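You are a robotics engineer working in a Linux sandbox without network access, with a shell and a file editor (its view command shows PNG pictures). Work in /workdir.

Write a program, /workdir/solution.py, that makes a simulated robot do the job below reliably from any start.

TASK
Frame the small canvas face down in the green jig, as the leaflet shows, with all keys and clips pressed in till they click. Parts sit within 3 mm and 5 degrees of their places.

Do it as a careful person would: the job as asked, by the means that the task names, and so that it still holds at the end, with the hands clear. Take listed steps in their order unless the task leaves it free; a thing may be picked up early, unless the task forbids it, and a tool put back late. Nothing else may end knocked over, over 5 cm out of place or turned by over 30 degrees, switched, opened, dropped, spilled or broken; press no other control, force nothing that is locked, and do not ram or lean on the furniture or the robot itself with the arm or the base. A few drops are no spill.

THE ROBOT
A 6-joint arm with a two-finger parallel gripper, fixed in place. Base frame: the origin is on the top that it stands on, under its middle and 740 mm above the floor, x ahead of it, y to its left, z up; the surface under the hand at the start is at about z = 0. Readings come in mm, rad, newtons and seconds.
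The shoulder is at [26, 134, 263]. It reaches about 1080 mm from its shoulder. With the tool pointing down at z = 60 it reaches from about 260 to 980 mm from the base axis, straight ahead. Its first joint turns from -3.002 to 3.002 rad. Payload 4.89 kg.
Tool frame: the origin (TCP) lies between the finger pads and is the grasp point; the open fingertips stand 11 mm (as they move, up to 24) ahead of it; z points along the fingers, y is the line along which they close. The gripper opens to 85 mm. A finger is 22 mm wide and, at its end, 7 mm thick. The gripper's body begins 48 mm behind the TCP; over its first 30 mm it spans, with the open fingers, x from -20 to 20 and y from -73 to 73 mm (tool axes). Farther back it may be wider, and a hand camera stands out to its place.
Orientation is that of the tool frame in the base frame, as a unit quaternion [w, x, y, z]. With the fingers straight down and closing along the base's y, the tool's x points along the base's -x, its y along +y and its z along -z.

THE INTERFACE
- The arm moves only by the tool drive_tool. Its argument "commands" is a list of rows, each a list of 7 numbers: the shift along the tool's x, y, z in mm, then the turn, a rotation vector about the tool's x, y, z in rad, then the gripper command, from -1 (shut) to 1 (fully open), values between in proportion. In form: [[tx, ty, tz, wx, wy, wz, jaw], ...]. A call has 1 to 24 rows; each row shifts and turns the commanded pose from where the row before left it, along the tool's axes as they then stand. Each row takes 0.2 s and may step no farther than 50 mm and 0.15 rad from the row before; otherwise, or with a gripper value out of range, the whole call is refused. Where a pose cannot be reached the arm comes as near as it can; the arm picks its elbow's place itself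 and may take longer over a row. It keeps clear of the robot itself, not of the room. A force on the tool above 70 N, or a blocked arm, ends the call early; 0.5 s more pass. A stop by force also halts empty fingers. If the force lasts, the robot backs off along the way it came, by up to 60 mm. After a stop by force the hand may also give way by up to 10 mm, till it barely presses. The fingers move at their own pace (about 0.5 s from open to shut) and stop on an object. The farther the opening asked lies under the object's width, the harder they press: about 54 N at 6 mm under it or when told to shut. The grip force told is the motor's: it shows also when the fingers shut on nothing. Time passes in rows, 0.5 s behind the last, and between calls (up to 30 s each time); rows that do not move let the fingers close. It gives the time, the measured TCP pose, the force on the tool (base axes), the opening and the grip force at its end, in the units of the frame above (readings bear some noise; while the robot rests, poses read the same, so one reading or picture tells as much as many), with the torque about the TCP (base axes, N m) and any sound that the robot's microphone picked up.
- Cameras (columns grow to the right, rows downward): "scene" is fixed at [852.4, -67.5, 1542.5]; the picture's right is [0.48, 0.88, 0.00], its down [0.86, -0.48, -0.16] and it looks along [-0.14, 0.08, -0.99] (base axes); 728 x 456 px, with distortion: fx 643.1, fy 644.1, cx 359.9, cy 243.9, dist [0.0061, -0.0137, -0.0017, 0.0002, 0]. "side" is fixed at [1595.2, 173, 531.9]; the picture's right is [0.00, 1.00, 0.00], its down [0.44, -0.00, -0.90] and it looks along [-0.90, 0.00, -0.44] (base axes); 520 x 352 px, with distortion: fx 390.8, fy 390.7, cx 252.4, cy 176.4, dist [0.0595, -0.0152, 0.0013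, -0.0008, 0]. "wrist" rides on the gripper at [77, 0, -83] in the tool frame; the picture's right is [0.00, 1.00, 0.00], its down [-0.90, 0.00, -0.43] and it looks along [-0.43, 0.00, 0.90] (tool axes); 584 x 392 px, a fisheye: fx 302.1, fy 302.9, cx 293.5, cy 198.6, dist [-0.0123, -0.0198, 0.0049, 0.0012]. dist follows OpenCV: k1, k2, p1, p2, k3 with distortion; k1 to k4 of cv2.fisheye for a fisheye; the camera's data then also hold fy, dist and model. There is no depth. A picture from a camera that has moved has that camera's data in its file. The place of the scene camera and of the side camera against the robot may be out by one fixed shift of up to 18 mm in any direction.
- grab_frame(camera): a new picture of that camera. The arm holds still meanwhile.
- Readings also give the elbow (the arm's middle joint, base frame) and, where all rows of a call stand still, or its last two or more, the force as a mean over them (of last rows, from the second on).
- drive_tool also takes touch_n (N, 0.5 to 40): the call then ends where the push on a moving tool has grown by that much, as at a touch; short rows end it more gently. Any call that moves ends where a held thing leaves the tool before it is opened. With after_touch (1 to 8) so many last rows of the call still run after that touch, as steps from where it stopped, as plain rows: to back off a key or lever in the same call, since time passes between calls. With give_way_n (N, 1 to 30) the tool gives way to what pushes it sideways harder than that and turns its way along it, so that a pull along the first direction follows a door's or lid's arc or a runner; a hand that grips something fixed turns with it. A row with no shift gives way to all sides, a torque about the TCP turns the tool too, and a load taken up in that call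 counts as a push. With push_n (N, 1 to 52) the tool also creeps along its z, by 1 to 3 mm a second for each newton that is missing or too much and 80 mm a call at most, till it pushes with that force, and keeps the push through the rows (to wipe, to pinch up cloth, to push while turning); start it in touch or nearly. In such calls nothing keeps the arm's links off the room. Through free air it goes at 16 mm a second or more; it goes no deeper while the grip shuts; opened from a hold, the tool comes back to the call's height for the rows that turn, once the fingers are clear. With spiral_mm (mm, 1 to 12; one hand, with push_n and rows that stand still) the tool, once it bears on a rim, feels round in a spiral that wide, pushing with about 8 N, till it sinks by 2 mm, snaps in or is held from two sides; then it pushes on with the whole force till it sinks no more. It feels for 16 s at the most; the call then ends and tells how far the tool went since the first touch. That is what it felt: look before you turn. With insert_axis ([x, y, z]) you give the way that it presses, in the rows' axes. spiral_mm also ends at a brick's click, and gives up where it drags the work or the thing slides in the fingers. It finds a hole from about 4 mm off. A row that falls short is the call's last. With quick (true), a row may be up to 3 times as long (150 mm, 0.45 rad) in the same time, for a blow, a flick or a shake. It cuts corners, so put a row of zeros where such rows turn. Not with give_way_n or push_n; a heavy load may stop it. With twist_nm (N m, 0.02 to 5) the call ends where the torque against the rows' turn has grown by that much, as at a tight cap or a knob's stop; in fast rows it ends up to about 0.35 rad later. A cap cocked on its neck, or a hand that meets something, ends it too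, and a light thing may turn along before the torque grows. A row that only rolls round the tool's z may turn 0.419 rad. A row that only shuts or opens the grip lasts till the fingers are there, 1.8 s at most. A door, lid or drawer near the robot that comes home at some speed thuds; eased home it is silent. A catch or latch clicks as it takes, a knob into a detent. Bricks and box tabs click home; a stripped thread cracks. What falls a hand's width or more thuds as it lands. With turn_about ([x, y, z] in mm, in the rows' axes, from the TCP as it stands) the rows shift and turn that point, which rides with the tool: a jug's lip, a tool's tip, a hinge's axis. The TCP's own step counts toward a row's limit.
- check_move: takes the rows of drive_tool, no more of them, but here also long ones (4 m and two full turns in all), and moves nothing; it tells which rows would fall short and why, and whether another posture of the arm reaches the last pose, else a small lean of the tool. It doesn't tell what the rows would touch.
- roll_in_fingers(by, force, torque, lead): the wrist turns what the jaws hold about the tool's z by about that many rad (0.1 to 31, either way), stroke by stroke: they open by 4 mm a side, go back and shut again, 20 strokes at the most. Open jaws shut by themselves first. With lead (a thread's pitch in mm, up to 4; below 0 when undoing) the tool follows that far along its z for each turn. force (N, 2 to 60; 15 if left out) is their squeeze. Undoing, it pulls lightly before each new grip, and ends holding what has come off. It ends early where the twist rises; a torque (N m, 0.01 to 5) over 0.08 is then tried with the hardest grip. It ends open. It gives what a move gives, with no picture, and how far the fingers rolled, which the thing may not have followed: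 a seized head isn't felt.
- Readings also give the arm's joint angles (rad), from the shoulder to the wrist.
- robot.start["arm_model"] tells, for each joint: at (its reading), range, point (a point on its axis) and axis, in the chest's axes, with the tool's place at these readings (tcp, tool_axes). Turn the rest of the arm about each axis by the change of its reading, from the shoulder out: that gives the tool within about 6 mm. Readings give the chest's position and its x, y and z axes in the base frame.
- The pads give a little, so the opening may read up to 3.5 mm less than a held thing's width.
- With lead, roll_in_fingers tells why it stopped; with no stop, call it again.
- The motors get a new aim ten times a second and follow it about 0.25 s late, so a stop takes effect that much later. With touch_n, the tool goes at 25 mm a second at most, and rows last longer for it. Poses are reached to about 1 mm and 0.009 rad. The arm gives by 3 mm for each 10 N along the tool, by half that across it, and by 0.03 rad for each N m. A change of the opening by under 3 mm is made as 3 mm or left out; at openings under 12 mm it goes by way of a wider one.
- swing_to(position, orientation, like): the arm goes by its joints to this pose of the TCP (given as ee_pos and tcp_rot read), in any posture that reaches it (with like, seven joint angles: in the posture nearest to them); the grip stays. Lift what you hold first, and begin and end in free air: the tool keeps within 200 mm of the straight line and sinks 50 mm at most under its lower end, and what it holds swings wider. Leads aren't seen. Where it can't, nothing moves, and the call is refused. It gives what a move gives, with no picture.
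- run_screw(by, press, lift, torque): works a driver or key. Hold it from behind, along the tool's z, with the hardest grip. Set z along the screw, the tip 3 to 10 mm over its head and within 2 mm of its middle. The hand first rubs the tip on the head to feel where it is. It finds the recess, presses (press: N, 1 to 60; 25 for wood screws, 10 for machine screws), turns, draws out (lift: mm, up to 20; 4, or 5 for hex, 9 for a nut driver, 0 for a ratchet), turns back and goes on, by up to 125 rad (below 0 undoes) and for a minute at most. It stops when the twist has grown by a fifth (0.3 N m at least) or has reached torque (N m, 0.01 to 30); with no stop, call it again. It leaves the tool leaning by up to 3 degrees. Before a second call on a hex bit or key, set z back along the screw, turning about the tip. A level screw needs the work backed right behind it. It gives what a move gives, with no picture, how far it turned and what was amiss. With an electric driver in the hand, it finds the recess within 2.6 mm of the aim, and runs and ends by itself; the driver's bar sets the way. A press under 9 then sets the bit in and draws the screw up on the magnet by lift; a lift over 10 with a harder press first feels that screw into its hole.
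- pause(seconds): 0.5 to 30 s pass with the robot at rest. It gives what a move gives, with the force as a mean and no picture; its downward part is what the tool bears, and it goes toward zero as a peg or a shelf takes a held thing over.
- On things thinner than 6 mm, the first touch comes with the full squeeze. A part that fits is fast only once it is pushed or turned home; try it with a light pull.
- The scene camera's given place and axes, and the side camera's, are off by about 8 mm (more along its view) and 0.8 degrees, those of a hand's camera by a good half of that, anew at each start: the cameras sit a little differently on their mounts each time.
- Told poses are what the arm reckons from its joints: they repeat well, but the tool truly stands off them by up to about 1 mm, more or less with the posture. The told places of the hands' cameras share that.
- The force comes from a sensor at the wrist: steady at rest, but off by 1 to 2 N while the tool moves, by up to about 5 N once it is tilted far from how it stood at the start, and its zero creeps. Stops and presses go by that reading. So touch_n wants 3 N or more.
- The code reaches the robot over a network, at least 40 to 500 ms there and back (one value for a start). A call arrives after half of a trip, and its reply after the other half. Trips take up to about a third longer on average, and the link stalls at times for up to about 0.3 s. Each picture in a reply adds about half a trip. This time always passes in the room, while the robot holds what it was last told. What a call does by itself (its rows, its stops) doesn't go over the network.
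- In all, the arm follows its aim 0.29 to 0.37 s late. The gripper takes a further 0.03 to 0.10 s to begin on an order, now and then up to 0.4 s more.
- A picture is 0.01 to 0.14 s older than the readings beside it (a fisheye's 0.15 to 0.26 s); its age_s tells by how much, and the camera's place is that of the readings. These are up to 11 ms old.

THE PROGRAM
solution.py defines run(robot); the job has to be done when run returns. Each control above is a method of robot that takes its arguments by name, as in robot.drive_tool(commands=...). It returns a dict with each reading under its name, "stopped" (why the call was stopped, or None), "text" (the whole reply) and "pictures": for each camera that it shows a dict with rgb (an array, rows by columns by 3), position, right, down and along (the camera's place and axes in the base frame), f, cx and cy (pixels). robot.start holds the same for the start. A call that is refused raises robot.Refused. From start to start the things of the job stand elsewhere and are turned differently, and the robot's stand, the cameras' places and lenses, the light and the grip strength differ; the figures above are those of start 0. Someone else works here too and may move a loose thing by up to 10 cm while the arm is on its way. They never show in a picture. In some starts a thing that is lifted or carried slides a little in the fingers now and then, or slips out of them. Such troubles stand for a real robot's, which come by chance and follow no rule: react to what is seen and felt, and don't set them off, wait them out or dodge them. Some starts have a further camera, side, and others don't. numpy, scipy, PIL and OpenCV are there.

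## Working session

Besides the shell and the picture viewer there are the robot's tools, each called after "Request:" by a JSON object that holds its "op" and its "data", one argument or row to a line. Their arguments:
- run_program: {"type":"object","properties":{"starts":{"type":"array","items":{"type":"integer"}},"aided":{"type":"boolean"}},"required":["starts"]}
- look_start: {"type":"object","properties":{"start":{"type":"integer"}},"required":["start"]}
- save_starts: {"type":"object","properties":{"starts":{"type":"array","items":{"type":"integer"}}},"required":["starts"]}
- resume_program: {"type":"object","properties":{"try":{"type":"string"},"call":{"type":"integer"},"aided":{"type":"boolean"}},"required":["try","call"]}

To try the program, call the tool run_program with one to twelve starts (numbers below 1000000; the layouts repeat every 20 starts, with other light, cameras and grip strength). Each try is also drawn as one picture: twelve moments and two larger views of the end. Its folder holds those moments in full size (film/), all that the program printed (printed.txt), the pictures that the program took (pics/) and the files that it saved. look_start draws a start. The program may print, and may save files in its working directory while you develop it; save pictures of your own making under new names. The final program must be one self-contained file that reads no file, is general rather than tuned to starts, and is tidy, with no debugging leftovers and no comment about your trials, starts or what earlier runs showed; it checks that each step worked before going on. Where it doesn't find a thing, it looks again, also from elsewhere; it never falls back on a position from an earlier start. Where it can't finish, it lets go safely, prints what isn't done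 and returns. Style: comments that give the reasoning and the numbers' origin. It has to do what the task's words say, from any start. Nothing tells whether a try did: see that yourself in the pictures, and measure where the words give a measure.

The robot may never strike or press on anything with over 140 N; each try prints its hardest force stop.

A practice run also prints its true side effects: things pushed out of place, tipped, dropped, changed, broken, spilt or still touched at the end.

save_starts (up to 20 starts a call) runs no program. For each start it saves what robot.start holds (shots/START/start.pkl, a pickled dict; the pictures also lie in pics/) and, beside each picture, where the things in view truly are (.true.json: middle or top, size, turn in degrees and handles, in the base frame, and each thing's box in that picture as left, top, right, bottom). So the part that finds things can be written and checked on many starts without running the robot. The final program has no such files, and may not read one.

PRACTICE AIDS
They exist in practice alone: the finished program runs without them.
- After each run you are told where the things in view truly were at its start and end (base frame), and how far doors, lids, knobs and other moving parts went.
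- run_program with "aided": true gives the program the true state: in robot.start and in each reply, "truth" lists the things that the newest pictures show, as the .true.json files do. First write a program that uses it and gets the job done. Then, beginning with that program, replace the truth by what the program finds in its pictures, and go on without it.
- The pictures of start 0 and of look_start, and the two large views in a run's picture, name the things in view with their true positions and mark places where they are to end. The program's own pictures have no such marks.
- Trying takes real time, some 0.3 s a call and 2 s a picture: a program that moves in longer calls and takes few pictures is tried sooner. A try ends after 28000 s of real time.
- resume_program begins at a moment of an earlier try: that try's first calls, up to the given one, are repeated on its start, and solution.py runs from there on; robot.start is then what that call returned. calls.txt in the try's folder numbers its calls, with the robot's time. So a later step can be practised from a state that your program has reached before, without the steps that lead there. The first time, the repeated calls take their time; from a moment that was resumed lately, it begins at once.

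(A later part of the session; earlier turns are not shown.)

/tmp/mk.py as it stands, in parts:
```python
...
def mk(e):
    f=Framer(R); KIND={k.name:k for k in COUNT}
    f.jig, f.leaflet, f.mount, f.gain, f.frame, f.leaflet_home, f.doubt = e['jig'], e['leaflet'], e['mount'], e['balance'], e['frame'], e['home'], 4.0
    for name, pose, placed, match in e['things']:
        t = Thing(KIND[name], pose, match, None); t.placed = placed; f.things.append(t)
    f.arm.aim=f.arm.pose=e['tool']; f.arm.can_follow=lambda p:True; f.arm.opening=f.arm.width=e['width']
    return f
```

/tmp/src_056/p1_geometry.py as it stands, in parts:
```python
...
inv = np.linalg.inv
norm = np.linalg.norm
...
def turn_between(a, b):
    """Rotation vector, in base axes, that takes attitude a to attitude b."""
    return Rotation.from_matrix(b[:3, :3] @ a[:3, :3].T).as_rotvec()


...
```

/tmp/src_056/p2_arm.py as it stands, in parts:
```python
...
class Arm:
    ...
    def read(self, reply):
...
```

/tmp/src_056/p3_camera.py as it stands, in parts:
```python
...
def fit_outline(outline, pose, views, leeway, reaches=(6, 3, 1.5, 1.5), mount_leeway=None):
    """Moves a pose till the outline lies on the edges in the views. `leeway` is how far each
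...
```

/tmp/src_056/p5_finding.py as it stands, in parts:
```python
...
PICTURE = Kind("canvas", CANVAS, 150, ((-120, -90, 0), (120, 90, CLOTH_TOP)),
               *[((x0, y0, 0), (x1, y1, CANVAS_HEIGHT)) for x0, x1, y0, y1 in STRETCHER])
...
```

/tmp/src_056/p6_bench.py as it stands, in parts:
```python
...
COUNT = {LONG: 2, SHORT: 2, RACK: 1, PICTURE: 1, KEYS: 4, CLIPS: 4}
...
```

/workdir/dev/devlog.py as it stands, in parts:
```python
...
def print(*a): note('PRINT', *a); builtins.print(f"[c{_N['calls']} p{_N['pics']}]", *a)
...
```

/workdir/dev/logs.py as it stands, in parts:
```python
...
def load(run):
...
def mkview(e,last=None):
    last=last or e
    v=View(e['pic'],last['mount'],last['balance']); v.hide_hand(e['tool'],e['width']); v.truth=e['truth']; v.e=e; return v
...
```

```bash
cd /workdir; cat src/p8*
```

```text
# ----------------------------------------------------------------------------------------
# Handling: taking, carrying and setting down parts, and making room for that
# ----------------------------------------------------------------------------------------

Plan = namedtuple("Plan", "part grasp goal worth")
LEAST_ROOM = 0.3  # the holds and the links' balls bring their own margins
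# Places to look from, in the jig's axes; from 340 mm up each shows about 450 mm square.
RIGHT_SIDE = [(60, 190), (330, 330), (470, 130), (330, -60)]
LEFT_SIDE = [(-280, 20), (-460, -10), (-250, 260)]


class Handler(Workplace):
    def __init__(self, robot):
        super().__init__(robot)
        self.leaflet_home = None
        self.searched = 0  # looks spent on the part that is wanted now
        self.source = None  # how the held part lay before it was taken
        self.held_width = None  # what the jaws read on it, where it lies square in them
        self.release = 85.0  # the opening that frees it
        self.trim = np.eye(4)  # what the commands must differ by to put it where it is meant

    # ---- planning

    def hold_room(self, poses, grasps, boxes):
        """The room for the arm with each hold (columns) on a part at each pose (rows), and above it."""
        tools = np.asarray(poses)[:, None] @ np.array([grasp.tool for grasp in grasps]).reshape(-1, 4, 4)
        openings, gap = np.array([grasp.opening for grasp in grasps]), np.zeros(tools.shape[:2])
        for opening in set(openings):
            these = tools[:, openings == opening].reshape(-1, 4, 4)
            gaps = np.minimum(self.room(these, opening, boxes), self.room(raised(these, 45), opening, boxes, 4))
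            gap[:, openings == opening] = gaps.reshape(len(tools), -1)
        return gap

    def reachable(self, part, grasps, boxes):
        """The holds with room for the arm where the part lies, best first; room adds to their worth."""
        gaps = self.hold_room([part.pose], grasps, boxes)[0]
        grasps = [g._replace(worth=g.worth + 0.06 * min(gap, 5)) for g, gap in zip(grasps, gaps) if gap > LEAST_ROOM]
        return sorted(grasps, key=lambda grasp: -grasp.worth)

    def can_take(self, part, boxes, rough=True):
        return any(self.reachable(part, grasps_of(part, faces, []), boxes)
                   for faces in [ANY_FACES[part.kind]] + [rough_faces(part)] * rough)

    def plan(self, part, grasps, goals, boxes):
        """The best of the reachable holds that also has room at one of the goals, which are
        listed in order of liking. Little rolling of the wrist is liked too, and a wrist that is
        not nearly straight, where it moves unsteadily. None if there is no such hold."""
        for first in range(0, len(grasps) if len(goals) else 0, 12):
            some = grasps[first:first + 12]
            room = self.hold_room(goals, some, boxes)
            if room.max() > LEAST_ROOM:
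                tools = np.array([part.pose, *goals])[:, None] @ np.array([grasp.tool for grasp in some])
                side, roll = posture(tools.reshape(-1, 4, 4))[0].T[4:].reshape(2, *tools.shape[:2])
                worth = 0.02 * (np.minimum(room, 8) - 8 - np.abs(roll[1:] - roll[0])) + [grasp.worth for grasp in some]
                worth -= np.maximum(0.55 - np.sin(side[1:]), 0)
                worth = np.where(room > LEAST_ROOM, worth - np.linspace(0, 0.2, len(goals))[:, None], -np.inf)
                row, column = np.unravel_index(worth.argmax(), worth.shape)
                return Plan(part, some[column], goals[row], worth.max())
        return None

    def free_spots(self, part, attitude, near, boxes):
        """Poses on the bare bench, nearest first, where the part can be taken from any side."""
        points = apply(self.jig, at_height(lattice(np.arange(-540, 541, 20), np.arange(-160, 421, 20)), 0))
        reach = norm((points - SHOULDER)[:, :2], axis=1)
        clear = np.min([box.gap(points + 8 * UP) for box in boxes], 0)
        spots, poses = [], []
        for point in sorted(points[(reach > 370) & (reach < 840) & (clear > 42)], key=lambda point: norm(point - near)):
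            bearing = math.atan2(*(point - SHOULDER)[1::-1])
            hands = [hand_pose(point + 30 * UP, bearing + yaw) for yaw in (-1.6, 0, 1.6)]
            if any(norm(point - spot) < 55 for spot in spots) or self.room(hands, 32, boxes).min() < 0:
                continue
            turned = [turn(z=rad(yaw)) @ attitude for yaw in (0, 30, -30, 60, -60, 90, -90, 135, -135, 180)]
            if part.kind.small:
                here = [part.kind.look.resting(pose, point) for pose in turned]
            else:
                here = [pose for pose in (level(point, yaw_of(pose)) for pose in turned)
                        if on_bench(self.jig, part.points(pose), 20).all()
                        and all(box.gap(part.points(pose)).min() > 20 for box in boxes)]
            spots += [point] * bool(here)
            poses += here
            if len(spots) >= 10:
                break
        return poses

    def plan_aside(self, part, boxes, avoid=(), pick=list):
        """A plan to lay a part on one of the free spots that `pick` leaves. A key is stood
        upright on the way and a clip laid on its side, where a hold allows that."""
        up = part.pose[2, :3]
        ways = [(new_up, ANY_FACES[part.kind]) for new_up in HANDY_WAYS_UP[part.kind] if new_up @ up > -0.5]
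        ways.sort(key=lambda way: -way[0] @ up)
        ways += [(new_up, KNOB_FACES) for new_up in TOPPLING if part.kind is CLIPS and up[2] < -0.9]
        ways += [(up, ANY_FACES[part.kind] + rough_faces(part))] * part.kind.small
        for new_up, faces in ways:
            planes = [ground_plane(part.kind, new_up, 0.9)] if part.kind.small else []
            grasps = self.reachable(part, grasps_of(part, faces, planes), boxes)
            spots = self.free_spots(part, righted(part.pose, new_up), part.point, boxes + list(avoid)) if grasps else []
            plan = spots and self.plan(part, grasps, pick(spots), boxes)
            if plan:
                return plan
        return None

    # ---- finding a part again

    def inspect(self, part):
        """A fresh look from close by, for someone may have moved the part or its neighbours."""
        if not part.kind.small:
            self.set_jaws(85)
        view = self.look(part.point, 175 if part.kind.small else 320)
        self.update(view, [KEYS, CLIPS] if part.kind.small else COUNT, part)
        self.screen(view, part.kind)
        if part.view is not view:
            if part.best > 0.85 or not part.kind.small:
                self.forget(part)
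                self.search_near(part.point)
            part.doubts, part.failures = part.doubts + 2, part.failures + 2
            raise Failed(f"a {part.kind.name} was not where it had been")
        if part.kind.small and (part.match < 0.9 or part.failures >= 1):
            self.size_up(part)
        if part.kind is CLIPS and part.pose[2, 2] < -0.9:
            part.pose = pin_end(view, part.pose)

    def size_up(self, part):
        """A second look, from the side: it shows how a small part leans or hangs on something,
        and that a splash of paint is flat. After each failure another side is taken."""
        for count in round(part.failures) + np.arange(3):
            side = apply(turn(z=2.4 * count), self.leaflet[:3, 1])
            views = [part.view, self.screen(self.look(part.point, 150, slant=0.6, toward=0.4 * side), part.kind)]
            one, other = (view.pose[:3, 3] - part.point for view in views)
            if one @ other < math.cos(rad(20)) * norm(one) * norm(other):  # else they tell no depth
                break
        resting = fit_solid(part.kind.look, part.pose, views, (2, 2, 0, 0, 0, 0.1))
        leaning = fit_freely(part.kind.look, part.pose, views)
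        pose, match = resting if resting[1] > leaning[1] - 0.045 else leaning
        # A part in the shade matches badly; once nothing better turns up, the jaws may try it.
        if max(match, leaning[1]) < max(0.78 - 0.04 * part.doubts, 0.62):
            part.doubts, part.failures = part.doubts + 1, part.failures + 1
            raise Failed(f"what seemed to be a {part.kind.name} does not look like one")
        # Nothing lies deeper than the bench; such an error is one along the line of sight.
        sight = apply(pose, part.kind.middle) - part.view.pose[:3, 3]
        part.pose = shift(*sight * max(0, -apply(pose, part.kind.look.corners)[:, 2].min()) / sight[2]) @ pose

    def forget(self, part):
        if part in self.things:
            self.things.remove(part)

    def search_near(self, point):
        self.set_jaws(85)
        self.update(self.look(point * [1, 1, 0], 340))

    def search(self, kind):
        """Looks over the bench till a part of this kind turns up: from above, then under the
        leaflet's edges, then from nearer and aslant."""
        sides = LEFT_SIDE + RIGHT_SIDE if kind in (LONG, SHORT) else RIGHT_SIDE + LEFT_SIDE
        looks = [(spot, {}) for spot in sides + [(0, 0)]]
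        for edge, inward in (((220, 110, 0), -X), ((-220, 110, 0), X), ((0, -10, 0), Y), ((0, 210, 0), -Y)):
            looks.append((apply(inv(self.jig) @ self.leaflet, edge)[:2],
                          dict(span=240, slant=0.4, toward=self.leaflet[:3, :3] @ inward)))
        looks += [(spot, dict(span=260, slant=0.3)) for spot in lattice([0, 220, -220, 440, -440], [0, 190, -140, 360])]
        for _ in looks:
            # The longer the search has lasted, the less is asked of what is worth a closer look.
            least = np.interp(self.searched, [0, 8, 12, len(looks)], [0.75, 0.62, 0.6, 0.5])
            most = 1 + self.searched // 8
            likely = [part for part in self.loose(kind) if part.best > 0.85 and part.doubts < 5]
            missing = COUNT[kind] - len(likely) - sum(thing.placed and thing.kind is kind for thing in self.things)
            if likely and missing <= 0 or any(part.best > least and part.failures < most for part in self.loose(kind)):
                return
            spot, how = looks[self.searched % len(looks)]
            self.searched += 1
            self.survey([spot], **how)
        if not self.loose(kind):
            raise Failed(f"no {kind.name} is to be found")

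    # ---- taking and setting down

    def take(self, part, grasp):
        """Looks once more from just above the part, then closes the jaws on it."""
        self.set_jaws(grasp.opening)
        hover = self.hover_height(part, grasp)
        self.travel(raised(part.pose @ grasp.tool, hover))
        view = self.screen(self.snap(), part.kind)
        look = part.kind.close_look
        if part.kind.small:
            pose, match = fit_solid(look, part.pose, [view], (1.5, 1.5, 0, 0, 0, 0.1), 3)
            pose, _ = fit_solid(look, pose, [part.view, view], (1.5, 1.5, 0, 0, 0, 0.1))
        else:
            pose, match, _ = fit_outline(look, part.pose, [view], (1.5, 1.5, 0, 0, 0, 0.01), (3, 2, 1.5))
        if match < 0.4 or distance(pose, part.pose) > 5:
            part.failures += 0.3
            raise Failed(f"a {part.kind.name} was not where it had been")
        part.pose = pose
        self.close_on(part, grasp)

    def hover_height(self, part, grasp):
        """How far over its hold the hand has the fingertips 12 mm above the part."""
        return part.points()[:, 2].max() + 12 - apply(part.pose @ grasp.tool, finger_points(grasp.opening))[:, 2].min()

    def close_on(self, part, grasp):
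        arm, tool, hover = self.arm, part.pose @ grasp.tool, self.hover_height(part, grasp)
        arm.settle(raised(tool, hover), 0.5)
        above = arm.aim
        try:
            if arm.nudge((2.5 - hover) * UP, 3.0, touch_n=4) and arm.pose[2, 3] > tool[2, 3] + 3.5:
                raise Failed(f"the fingers met something beside a {part.kind.name}")
            arm.settle(tool, 0.4, 2.0)
            arm.grip(0)
            # The pads give, so the opening may read up to 3.5 mm short.
            if not max(grasp.width - 3.5, 0.4) < arm.width < (grasp.width + 1.5 if grasp.width else grasp.opening - 2):
                raise Failed(f"the jaws did not close on a {part.kind.name} as they should")
        except Failed:
            part.failures += 1
            arm.grip(grasp.opening)
            arm.move(above, 10)
            raise
        # Closing has centred the part and squared it to the pads; the rest is as measured.
        off = inv(tool) @ arm.pose
        self.grasp = grasp.tool @ shift(off[0, 3], 0, off[2, 3]) @ turn(y=turn_between(np.eye(4), off)[1])
        self.held, self.source, self.release, self.searched = part, part.pose, grasp.opening, 0
        self.held_width = arm.width if grasp.width else None
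        part.seen(part.pose, 0.95)

    @property
    def held_pose(self):
        return self.arm.pose @ inv(self.grasp)

    def feel_hold(self):
        if self.arm.width < 0.8 or self.held_width and abs(self.arm.width - self.held_width) > 1.5:
            self.held_width = None
            raise Failed(f"a {self.held.kind.name} has slipped in the fingers")

    def bring(self, pose):
        """Carries the held part to about a pose in free air. A large part may have slid or turned
        in the plane of the pads, so it is looked at. Of a small one the camera sees too little
        to tell; there the feel of putting it in has to do."""
        self.travel(pose @ self.grasp)
        self.feel_hold()
        kind, reckoned = self.held.kind, self.held_pose
        if kind.small:
            return
        closing = np.abs(self.grasp[:3, 1])
        leeway = np.r_[np.interp(closing, [0, 1], [4, 1]), np.interp(closing, [0, 1], [0.004, 0.06])]
        view = self.snap()
        for look in dict.fromkeys([kind.close_look, kind.look]):
            pose, share, _ = fit_outline(look, reckoned, [view], leeway, (8, 5, 3, 2, 1.5))
            # The jaws centre the part, so a fit that has it off to one side has found a wrong edge.
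            if share > 0.6 and abs(closing @ apply(inv(reckoned), pose[:3, 3])) < 2:
                # A moulding's place is told by its width in the picture, which is only good to 2 mm.
                if kind is not PICTURE and distance(pose, reckoned) < 2.5:
                    pose = moved(pose, reckoned[:3, 3])
                self.grasp = inv(pose) @ self.arm.pose
                return

    def poise(self, pose):
        """Puts the held part exactly at a pose nearby."""
        self.arm.settle(pose @ self.grasp)
        self.trim = self.arm.aim @ inv(pose @ self.grasp)

    def guide(self, pose, step, **guard):
        """Moves the poised part on, `step` mm a row."""
        return self.arm.move(self.trim @ pose @ self.grasp, step, step / 100, **guard)

    def let_go(self):
        part, arm = self.held, self.arm
        part.pose = self.held_pose
        arm.grip(self.release)
        self.held = None
        arm.nudge(22 * UP, 8)

    def set_down(self, goal):
        self.bring(raised(goal, 14))
        self.poise(raised(goal, 14))
        self.guide(raised(goal, -1), 2.5, touch_n=4)
        self.let_go()

    def set_aside(self, part, avoid=()):
        self.inspect(part)
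        plan = self.plan_aside(part, self.boxes(part), avoid)
        if not plan:
            part.failures += 1
            raise Failed(f"a {part.kind.name} is in the way and out of reach")
        self.take(part, plan.grasp)
        self.set_down(plan.goal)

    def in_the_way(self, boxes):
        return [thing for thing in self.things if thing.credit > 0.76 and not thing.placed and thing.kind is not RACK
                and min(box.gap(thing.points()).min() for box in boxes) < 0]

    def recover(self, trouble):
        """After a failed step: the hand free, empty and in the air, and a lost part looked for."""
        arm, part = self.arm, self.held
        if not part:
            return self.back_off()
        part.pose = self.held_pose
        arm.lift_off(15)
        if arm.width < 0.8 or "left the tool" in trouble:
            self.held = None
            self.forget(part)
            self.search_near(part.point)
        else:
            part.failures += 0.5
            self.put_back()

    def put_back(self):
        """Lays the held part on a free spot, the same side up as before, or where it was."""
        part = self.held
        goals = self.free_spots(part, righted(part.pose, self.source[2, :3]), part.point, self.boxes()) + [self.source]
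        room = self.room(np.array(goals) @ self.grasp, self.release, self.boxes(), -1)
        for goal in [goal for goal, gap in zip(goals, room) if gap > 0][:3] + [self.source]:
            try:
                return self.set_down(goal)
            except Failed:
                if self.arm.stopped:
                    raise
        raise Failed(f"there is no way to set the {part.kind.name} down")

    # ---- the leaflet

    def locate_leaflet(self):
        """Looks at the leaflet from in front."""
        self.set_jaws(85)
        for x, span in ((60, 330), (150, 300), (0, 380)):
            try:
                view = self.look(apply(self.leaflet @ BOARD, (x, 130, 0)), span, slant=0.7, toward=self.leaflet[:3, 1])
            except Failed:
                self.back_off()
                continue
            pose, share = find_leaflet([view], self.jig, self.leaflet)
            if share > 0.7:
                self.leaflet = pose
                return

    def leaflet_places(self):
        """Other places for the leaflet: square behind the jig, or turned as it is now."""
        now = inv(self.jig) @ self.leaflet
        places = [level((x, y, 0), yaw) for x, y, yaw in
                  lattice(np.arange(-80, 201, 15), np.arange(170, 276, 15), np.radians([-6, 0, 6]))]
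        places += [shift(x, y) @ now for x, y in lattice(np.arange(-90, 151, 15), np.arange(-60, 61, 15))]
        return self.jig @ np.array(places)

    def leaflet_ways(self, places):
        """Ways to the places, straight or round one corner: [(cost, stops)], shortest first."""
        now, ways = inv(self.jig) @ self.leaflet, []
        for place in inv(self.jig) @ places:
            cost = distance(now, place) + 150 * norm(turn_between(now, place))
            ways.append((cost, [place]))
            for corner in ((now[0, 3], place[1, 3], 0), (place[0, 3], now[1, 3], 0)):
                if min(norm(corner - now[:3, 3]), norm(corner - place[:3, 3])) > 20:
                    ways.append((cost + 30, [moved(place, corner), place]))
        return [(cost, [self.jig @ stop for stop in stops]) for cost, stops in sorted(ways, key=lambda way: way[0])]

    def leaflet_path(self, stops, step):
        return [pose for a, b in zip([self.leaflet] + stops, stops) for pose in line(a, b, step, step / 500)]

    def swept(self, stops):
        return [Box(pose, (-BOARD_WIDTH / 2, 0, 0), (BOARD_WIDTH / 2, FOOT_DEPTH, 30))
                for pose in [self.leaflet] + self.leaflet_path(stops, 20)]

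    def run_into(self, swept):
        """The loose parts that the leaflet would come too near to; it may move off from one."""
        gaps = [(thing, [box.gap(thing.points()).min() for box in swept])
                for thing in self.things
                if thing.credit > 0.76 and not thing.placed and norm(thing.point - swept[0].pose[:3, 3]) < 600]
        return [thing for thing, gap in gaps if min(gap) < min(6, gap[0] - 1)]

    def leaflet_grasp(self, stops):
        """A hold on the board's top edge that the arm can keep all the way, or None."""
        path = [self.leaflet] + self.leaflet_path(stops, 40)
        others = self.boxes(leaflet=False)
        edge = BOARD @ shift(0, BOARD_LENGTH - 24 + finger_reach(3), -1.5) @ turn(x=math.pi / 2)  # 24 mm of overlap
        tools = np.array([edge @ shift(x) @ turn(z=flip) for x in (80, 30, 130, -20, 180) for flip in (0, math.pi)])
        room = np.min([self.room(pose @ tools @ shift(z=-back), 40, others + leaflet_boxes(pose, 0))
                       for pose in path for back in (0, 50)], 0)
        return tools[(np.minimum(room, 10) - 0.3 * np.arange(len(tools))).argmax()] if room.max() > 1 else None

    def shift_leaflet(self, places, helps, part=None):
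        """Slides the leaflet to the nearest of the places that `helps`, judged by the boxes of
        all things with the leaflet there. The `part` that it is done for is not among these."""
        self.locate_leaflet()
        fixed = self.fixtures() + [box for thing in self.things if thing.kind is RACK for box in thing.boxes()]
        body = np.vstack([box.points(30) for box in leaflet_boxes(np.eye(4), 0)])

        def clearance(poses):
            points = np.vstack([apply(pose, body) for pose in poses])
            return np.array([box.gap(points).min() for box in fixed])

        least = np.minimum(np.minimum(clearance([self.leaflet]), clearance([self.leaflet_home])) - 1, 4)
        verdicts, best = {}, None
        for cost, stops in self.leaflet_ways(places):
            if best and cost > best[0]:
                break
            if not verdicts.get(stops[-1].tobytes(), True) or any(clearance(self.leaflet_path(stops, 30)) < least):
                continue
            moving = self.run_into(self.swept(stops))
            cost += sum(70 if thing.kind.small else 200 for thing in moving)
            if best and cost > best[0]:
                continue
            place = stops[-1].tobytes()
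            if place not in verdicts:
                verdicts[place] = helps(self.boxes(part, *moving, leaflet=False) + leaflet_boxes(stops[-1], 8))
            if verdicts[place] and self.leaflet_grasp(stops) is not None:
                best = cost, stops
        if not best:
            raise Failed("there is no better place for the leaflet")
        self.slide_leaflet(best[1])

    def slide_leaflet(self, stops):
        """The leaflet stays on the bench all the way, so it cannot be dropped."""
        arm = self.arm
        swept, after = self.swept(stops), leaflet_boxes(stops[-1], 8)
        # Parts that it would run into or hem in go first; one that cannot be taken is pushed along.
        near = self.in_the_way([Box(stops[-1], (-300, -80, 0), (300, 260, 50))])
        hemmed = [thing for thing in near if thing.kind.small
                  and not self.can_take(thing, self.boxes(thing, leaflet=False) + after, rough=False)]
        for thing in dict.fromkeys(self.run_into(swept) + hemmed):
            movable = thing.failures < 2 and thing.kind is not RACK
            if movable and self.plan_aside(thing, self.boxes(thing), swept + after):
                self.set_aside(thing, swept + after)
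        tool = self.leaflet_grasp(stops)
        if tool is None:
            raise Failed("the leaflet is out of reach")
        self.set_jaws(40)
        self.travel(self.leaflet @ tool @ shift(z=-50))
        try:
            if arm.move(self.leaflet @ tool, 4, touch_n=4):
                raise Failed("the fingers met the leaflet")
            arm.grip(0)
            if not 1 < arm.width < 6:
                raise Failed("the jaws did not close on the leaflet")
            tool = inv(self.leaflet) @ arm.aim
            try:
                if arm.follow(np.array(self.leaflet_path(stops, 5)) @ tool, touch_n=12):
                    raise Failed("the leaflet met something")
            finally:
                foot = arm.pose @ inv(tool)
                self.leaflet = level(foot[:3, 3] * [1, 1, 0], yaw_of(foot))
        finally:
            arm.grip(40)
            arm.move(arm.aim @ shift(z=-50), 10)
        self.locate_leaflet()
```

```bash
cd /workdir; export OMP_NUM_THREADS=1; cat dev/mk.py; cat > /tmp/b3.py <<'EOF'
exec(open('/workdir/dev/mk.py').read())
import glob,pickle
KIND={k.name:k for k in COUNT}
rows=[]
for run in sorted(glob.glob('runs/050_*')+glob.glob('runs/055_*')+glob.glob('runs/056_*')):
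    run=run[5:]
    try: L=load(run)
    except Exception as ex: print(run,'no log'); continue
    for i,e in enumerate(L):
        if not e['by'].startswith('bring'): continue
        kind=KIND[e['held'][0]]; grasp=e['held'][1]; reck=e['tool']@inv(grasp); v=mkview(e)
        if kind is PICTURE: continue
        closing=np.abs(grasp[:3,1])
        leeway = np.r_[np.interp(closing, [0, 1], [4, 1]), np.interp(closing, [0, 1], [0.004, 0.06])]
        out=[]
        for look in dict.fromkeys([kind.close_look, kind.look]):
            pose,share,_=fit_outline(look,reck,[v],leeway,(8,5,3,2,1.5))
            d=inv(reck)@pose; out.append(np.r_[share,closing@d[:3,3],d[:3,3],np.degrees(turn_between(np.eye(4),d))])
        rows.append((run,i,kind.name,out))
        o=out[0]
        if o[0]<0.9 or norm(o[2:5])>2.5 or norm(o[5:])>1.0: print(run,i,kind.name,*[o.round(1).tolist() for o in out], flush=True)
pickle.dump(rows,open('/tmp/b3.pkl','wb'))
print(len(rows))
for k in set(r[2] for r in rows):
    for j in (0,1):
        R=np.array([r[3][j] for r in rows if r[2]==k and len(r[3])>j])
        if len(R): print(k,j,len(R)); print(np.percentile(R,[0,5,50,95,100],axis=0).round(2))
EOF
time python3 /tmp/b3.py
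```

```text
exec(open('/workdir/dev/logs.py').read().split("if __name__")[0])
class R:
    start=dict(tcp_rot=[0,0,1,0],ee_pos=[600,200,300],wrist_force=[0,0,0],moment=[0,0,0],gripper_width=26,stopped=None)
    class Refused(Exception): pass
def mk(e):
    f=Framer(R); KIND={k.name:k for k in COUNT}
    f.jig, f.leaflet, f.mount, f.gain, f.frame, f.leaflet_home, f.doubt = e['jig'], e['leaflet'], e['mount'], e['balance'], e['frame'], e['home'], 4.0
    for name, pose, placed, match in e['things']:
        t = Thing(KIND[name], pose, match, None); t.placed = placed; f.things.append(t)
    f.arm.aim=f.arm.pose=e['tool']; f.arm.can_follow=lambda p:True; f.arm.opening=f.arm.width=e['width']
    return f
050_start72 22 long moulding [1.0, 0.1, -0.1, 0.1, -5.0, 0.0, -0.2, -0.0] [0.8, 0.4, -2.8, 0.4, -3.8, -0.0, 4.4, -0.6]
050_start72 30 short moulding [0.9, 0.4, 0.8, 0.4, 1.0, -0.0, 0.2, -0.1] [0.9, 0.3, 0.4, 0.3, 0.4, -0.0, -0.1, -0.1]
050_start73 27 short moulding [0.9, 0.4, 0.3, 0.4, 1.0, 0.0, 0.0, 0.1] [0.9, 0.4, 0.6, 0.4, 1.9, -0.0, 0.8, 0.1]
050_start74 27 short moulding [0.9, -0.6, 0.7, -0.6, 0.6, -0.0, 0.1, 0.1] [0.9, -0.5, 0.7, -0.5, 0.2, 0.0, 0.7, 0.1]
050_start77 27 short moulding [0.9, 0.0, 0.3, 0.0, 0.8, -0.0, 0.0, -0.0] [0.8, 0.1, 0.5, 0.1, 1.1, -0.0, 0.2, 0.0]
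050_start78 39 short moulding [0.9, 0.1, 0.6, 0.1, 1.0, -0.0, -0.1, -0.1] [0.8, 0.1, 0.8, 0.1, 1.4, -0.0, 0.3, -0.0]
050_start79 34 short moulding [0.9, -1.2, 0.7, -1.2, 0.9, 0.1, -0.3, 0.1] [0.7, -1.2, 0.3, -1.2, 0.7, 0.0, 0.6, 0.1]
050_start80 37 short moulding [0.9, 0.5, 1.6, 0.5, 0.5, -0.0, -0.1, -0.1] [0.7, 0.5, 1.6, 0.5, 0.6, -0.0, 0.0, -0.1]
050_start80 41 short moulding [0.9, -0.4, 0.1, -0.4, 1.3, 0.0, -0.0, -0.0] [0.8, -0.4, -0.5, -0.4, 1.0, -0.0, 1.0, -0.1]
050_start81 30 short moulding [0.9, 0.2, 0.2, 0.2, 0.4, -0.0, 0.1, -0.0] [0.8, 0.2, 0.0, 0.2, 0.2, -0.0, 0.2, 0.0]
050_start81 34 short moulding [0.9, -0.0, -1.0, -0.0, 0.6, -0.0, 0.1, -0.0] [0.8, -0.0, -0.5, -0.0, 0.1, -0.0, 0.1, -0.0]
055_start83 29 short moulding [0.9, -0.9, 0.5, -0.9, 1.0, 0.0, -0.2, -0.0] [0.9, -0.8, 0.4, -0.8, 1.0, -0.0, 0.2, 0.0]
055_start84 34 short moulding [0.9, -0.2, -0.2, -0.2, -0.2, 0.0, 0.5, 0.0] [0.9, -0.2, -0.0, -0.2, -0.4, -0.0, 0.7, 0.0]
055_start84 38 short moulding [0.9, 0.3, 0.4, 0.3, -1.0, 0.0, 2.2, 0.1] [0.5, 1.8, 4.8, 1.8, 7.7, -0.0, 2.4, 0.1]
055_start85 27 short moulding [0.9, 0.1, 0.5, 0.1, 1.0, 0.0, -0.0, -0.1] [0.9, 0.1, -0.0, 0.1, 0.3, -0.0, -0.3, -0.1]
055_start85 31 short moulding [0.8, -0.8, 1.3, -0.8, 1.1, 0.0, 0.4, -0.2] [0.8, -0.8, 0.4, -0.8, 0.5, -0.0, 0.1, -0.2]
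055_start86 27 short moulding [0.9, -0.4, -0.0, -0.4, 0.3, 0.0, -0.1, 0.1] [0.8, -0.4, -0.2, -0.4, 0.0, 0.0, -0.2, 0.1]
055_start88 31 short moulding [0.9, 0.0, 0.7, 0.0, -3.5, 0.0, 0.2, -0.1] [0.8, -0.0, 0.6, -0.0, -3.8, -0.0, -0.1, -0.0]
055_start88 35 short moulding [0.8, -0.1, -1.2, -0.1, 1.5, 0.0, -0.0, 0.1] [0.6, -0.0, -0.2, -0.0, 0.3, -0.0, 1.7, -0.0]
055_start89 30 short moulding [0.9, -0.5, 0.5, -0.5, 0.2, 0.1, -0.5, 0.1] [0.9, -0.5, 0.1, -0.5, -0.4, 0.0, -0.6, 0.1]
055_start90 30 short moulding [0.8, 0.3, 0.7, 0.3, 0.5, 0.0, -0.7, 0.0] [0.9, 0.3, 0.2, 0.3, 0.9, -0.0, 0.6, -0.0]
055_start92 27 short moulding [0.8, 0.3, 0.1, 0.3, 0.3, 0.0, -0.1, 0.0] [0.9, 0.3, -0.2, 0.3, -0.1, -0.0, -0.3, 0.0]
055_start92 31 short moulding [0.9, -0.3, -0.7, -0.3, 1.2, 0.0, -0.2, 0.1] [0.7, -0.2, -2.5, -0.2, 1.6, 0.0, 3.3, -0.4]
055_start93 23 long moulding [0.9, 0.5, -0.1, 0.5, 0.6, -0.0, 0.1, -0.0] [0.8, 0.4, -0.2, 0.4, 0.6, -0.0, 0.2, -0.0]
055_start93 27 short moulding [0.9, 0.3, 0.7, 0.3, 0.7, 0.1, 0.0, -0.1] [0.9, 0.3, 0.1, 0.3, -0.1, -0.0, -0.2, -0.2]
055_start94 27 short moulding [0.9, -0.0, -1.6, -0.0, 0.8, 0.0, 0.1, -0.0] [0.8, -0.1, -1.3, -0.1, 0.3, -0.0, 0.4, -0.0]
055_start94 31 short moulding [0.9, -0.2, 1.0, -0.2, 0.9, 0.0, -0.1, 0.0] [0.7, -0.2, 0.8, -0.2, 0.6, -0.0, -0.2, 0.0]
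056_start100 26 long moulding [1.0, -0.0, 0.4, -0.0, -4.1, -0.0, -0.3, -0.1] [0.8, 0.0, 0.9, 0.0, -3.8, 0.0, -1.1, 0.0]
056_start100 39 short moulding [0.9, 0.5, -0.3, 0.5, 1.6, -0.0, -0.1, -0.2] [0.8, 0.4, -0.8, 0.4, 1.2, -0.0, 0.5, -0.2]
056_start101 27 short moulding [0.9, 0.2, 1.2, 0.2, 1.4, 0.0, 0.2, -0.1] [0.9, 0.1, 0.6, 0.1, 0.8, -0.0, 0.3, -0.1]
056_start102 31 short moulding [0.9, -0.4, -0.4, -0.4, 0.5, 0.0, 0.1, -0.1] [0.9, -0.3, -0.1, -0.3, 0.3, 0.0, 0.2, -0.1]
056_start102 35 short moulding [0.9, 0.8, -1.1, 0.8, 0.9, 0.1, 0.1, -0.1] [0.7, 0.6, -0.5, 0.6, -0.3, -0.0, 0.5, -0.0]
056_start103 29 short moulding [0.7, -1.8, -6.8, -1.8, -15.5, -0.0, 0.0, -0.0] [1.0, 0.1, 0.7, 0.1, -5.5, -0.0, 0.1, -0.1]
056_start103 30 short moulding [0.6, 0.8, 4.9, 0.8, 6.0, -0.0, -2.6, -0.7] [0.8, 1.6, 9.7, 1.6, 10.4, -0.0, -6.4, -0.0]
056_start104 34 short moulding [0.9, 0.2, 0.3, 0.2, 0.5, 0.0, 0.2, 0.1] [0.9, 0.1, 0.5, 0.1, 0.1, -0.0, 0.6, 0.1]
056_start104 38 short moulding [0.9, -0.0, -0.3, -0.0, 0.9, -0.0, -0.1, -0.1] [0.8, -0.0, -0.8, -0.0, 0.8, -0.0, 0.9, -0.1]
056_start105 27 short moulding [0.9, 0.3, 0.3, 0.3, 0.6, 0.0, -0.0, 0.2] [0.9, 0.3, -0.0, 0.3, -0.3, -0.0, -1.1, 0.2]
056_start71 29 short moulding [1.0, 0.2, 2.0, 0.2, -1.6, 0.0, -2.1, -0.1] [0.8, 0.2, 1.2, 0.2, -2.2, -0.0, -1.9, -0.0]
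056_start71 33 short moulding [0.8, -0.1, 0.0, -0.1, 1.0, 0.1, -0.6, 0.1] [0.7, -0.0, 2.5, -0.0, 1.3, -0.0, -6.5, 0.4]
056_start91 33 short moulding [1.0, 0.0, 1.1, 0.0, -1.6, 0.0, -2.3, -0.0] [0.8, -0.0, 0.5, -0.0, -2.2, -0.0, -2.5, 0.0]
056_start96 22 long moulding [1.0, -0.5, 0.4, -0.5, -2.2, 0.0, -2.4, -0.0] [0.8, -0.5, 0.3, -0.5, -2.1, 0.0, -2.5, -0.0]
056_start96 30 short moulding [0.7, -1.5, 8.0, -1.5, -11.3, -0.1, -0.2, 0.0] [0.9, 0.1, 0.5, 0.1, -2.4, -0.0, 0.2, 0.0]
056_start96 31 short moulding [0.6, 0.2, -2.0, 0.2, 1.4, -0.0, 6.1, -0.1] [0.8, 1.7, -9.0, 1.7, 9.5, -0.0, 6.3, -0.1]
056_start96 32 short moulding [1.0, 1.0, -11.5, 1.0, 9.3, 0.1, 6.3, 0.0] [0.8, 0.8, -10.4, 0.8, 8.4, -0.0, 6.2, 0.1]
056_start96 39 short moulding [0.8, -2.1, -6.7, -2.1, -16.1, -0.0, 0.4, 0.1] [0.9, 0.2, -0.8, 0.2, -1.9, -0.0, 0.5, 0.1]
056_start96 40 short moulding [0.8, -2.4, -6.5, -2.4, -16.9, -0.0, 0.3, -0.2] [0.9, 0.0, -0.7, 0.0, -2.3, -0.0, 0.7, -0.2]
056_start96 44 short moulding [0.7, -1.7, 8.2, -1.7, -9.1, -0.1, -0.5, 0.2] [0.9, 0.0, 0.5, 0.0, -0.5, -0.0, 0.1, 0.2]
056_start97 34 short moulding [0.9, 0.2, 0.1, 0.2, -1.2, -0.0, -1.8, 0.0] [0.9, 0.2, 0.0, 0.2, -1.5, -0.0, -1.3, 0.0]
056_start97 38 short moulding [0.9, -0.2, -0.7, -0.2, 1.0, 0.0, 0.4, -0.0] [0.8, -0.3, -0.1, -0.3, 0.3, 0.0, 0.5, -0.0]
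148
long moulding 0 70
[[ 0.89 -0.86 -1.62 -0.86 -4.98 -0.07 -2.44 -0.3 ]
 [ 0.92 -0.62 -1.04 -0.62  0.12 -0.03 -0.25 -0.21]
 [ 0.99 -0.01  0.05 -0.01  0.62  0.01  0.06 -0.01]
 [ 1.    0.56  1.14  0.56  1.47  0.06  0.32  0.17]
 [ 1.    0.89  1.49  0.89  1.72  0.07  0.41  0.22]]
long moulding 1 70
[[ 0.55 -0.68 -3.49 -0.68 -3.83 -0.02 -4.67 -0.68]
 [ 0.67 -0.59 -2.29 -0.59 -0.31 -0.01 -4.29 -0.53]
 [ 0.74  0.06  0.1   0.06  0.76 -0.   -0.16  0.01]
 [ 0.87  0.62  3.05  0.62  1.9   0.02  3.57  0.61]
 [ 0.94  0.88  3.59  0.88  3.78  0.02  4.85  0.68]]
short moulding 0 78
[[  0.56  -2.39 -11.47  -2.37 -16.88  -0.05  -2.61  -0.7 ]
 [  0.68  -1.58  -2.64  -1.58  -9.43  -0.04  -0.89  -0.18]
 [  0.9   -0.03   0.08  -0.03   0.86   0.01  -0.02  -0.01]
 [  1.     0.5    1.73   0.5    1.63   0.08   0.65   0.18]
 [  1.     0.97   8.24   0.98   9.32   0.15   6.27   0.23]]
short moulding 1 78
[[  0.47  -1.31 -10.44  -1.31  -5.47  -0.04  -6.53  -0.45]
 [  0.67  -0.79  -1.64  -0.79  -2.37  -0.03  -1.38  -0.19]
 [  0.83   0.     0.13   0.     0.46  -0.01   0.12  -0.01]
 [  0.92   0.63   1.52   0.63   2.81   0.01   2.53   0.16]
 [  0.95   1.82   9.75   1.82  10.38   0.03   6.34   0.39]]
real	0m11.638s
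user	0m8.186s
sys	0m2.557s
```

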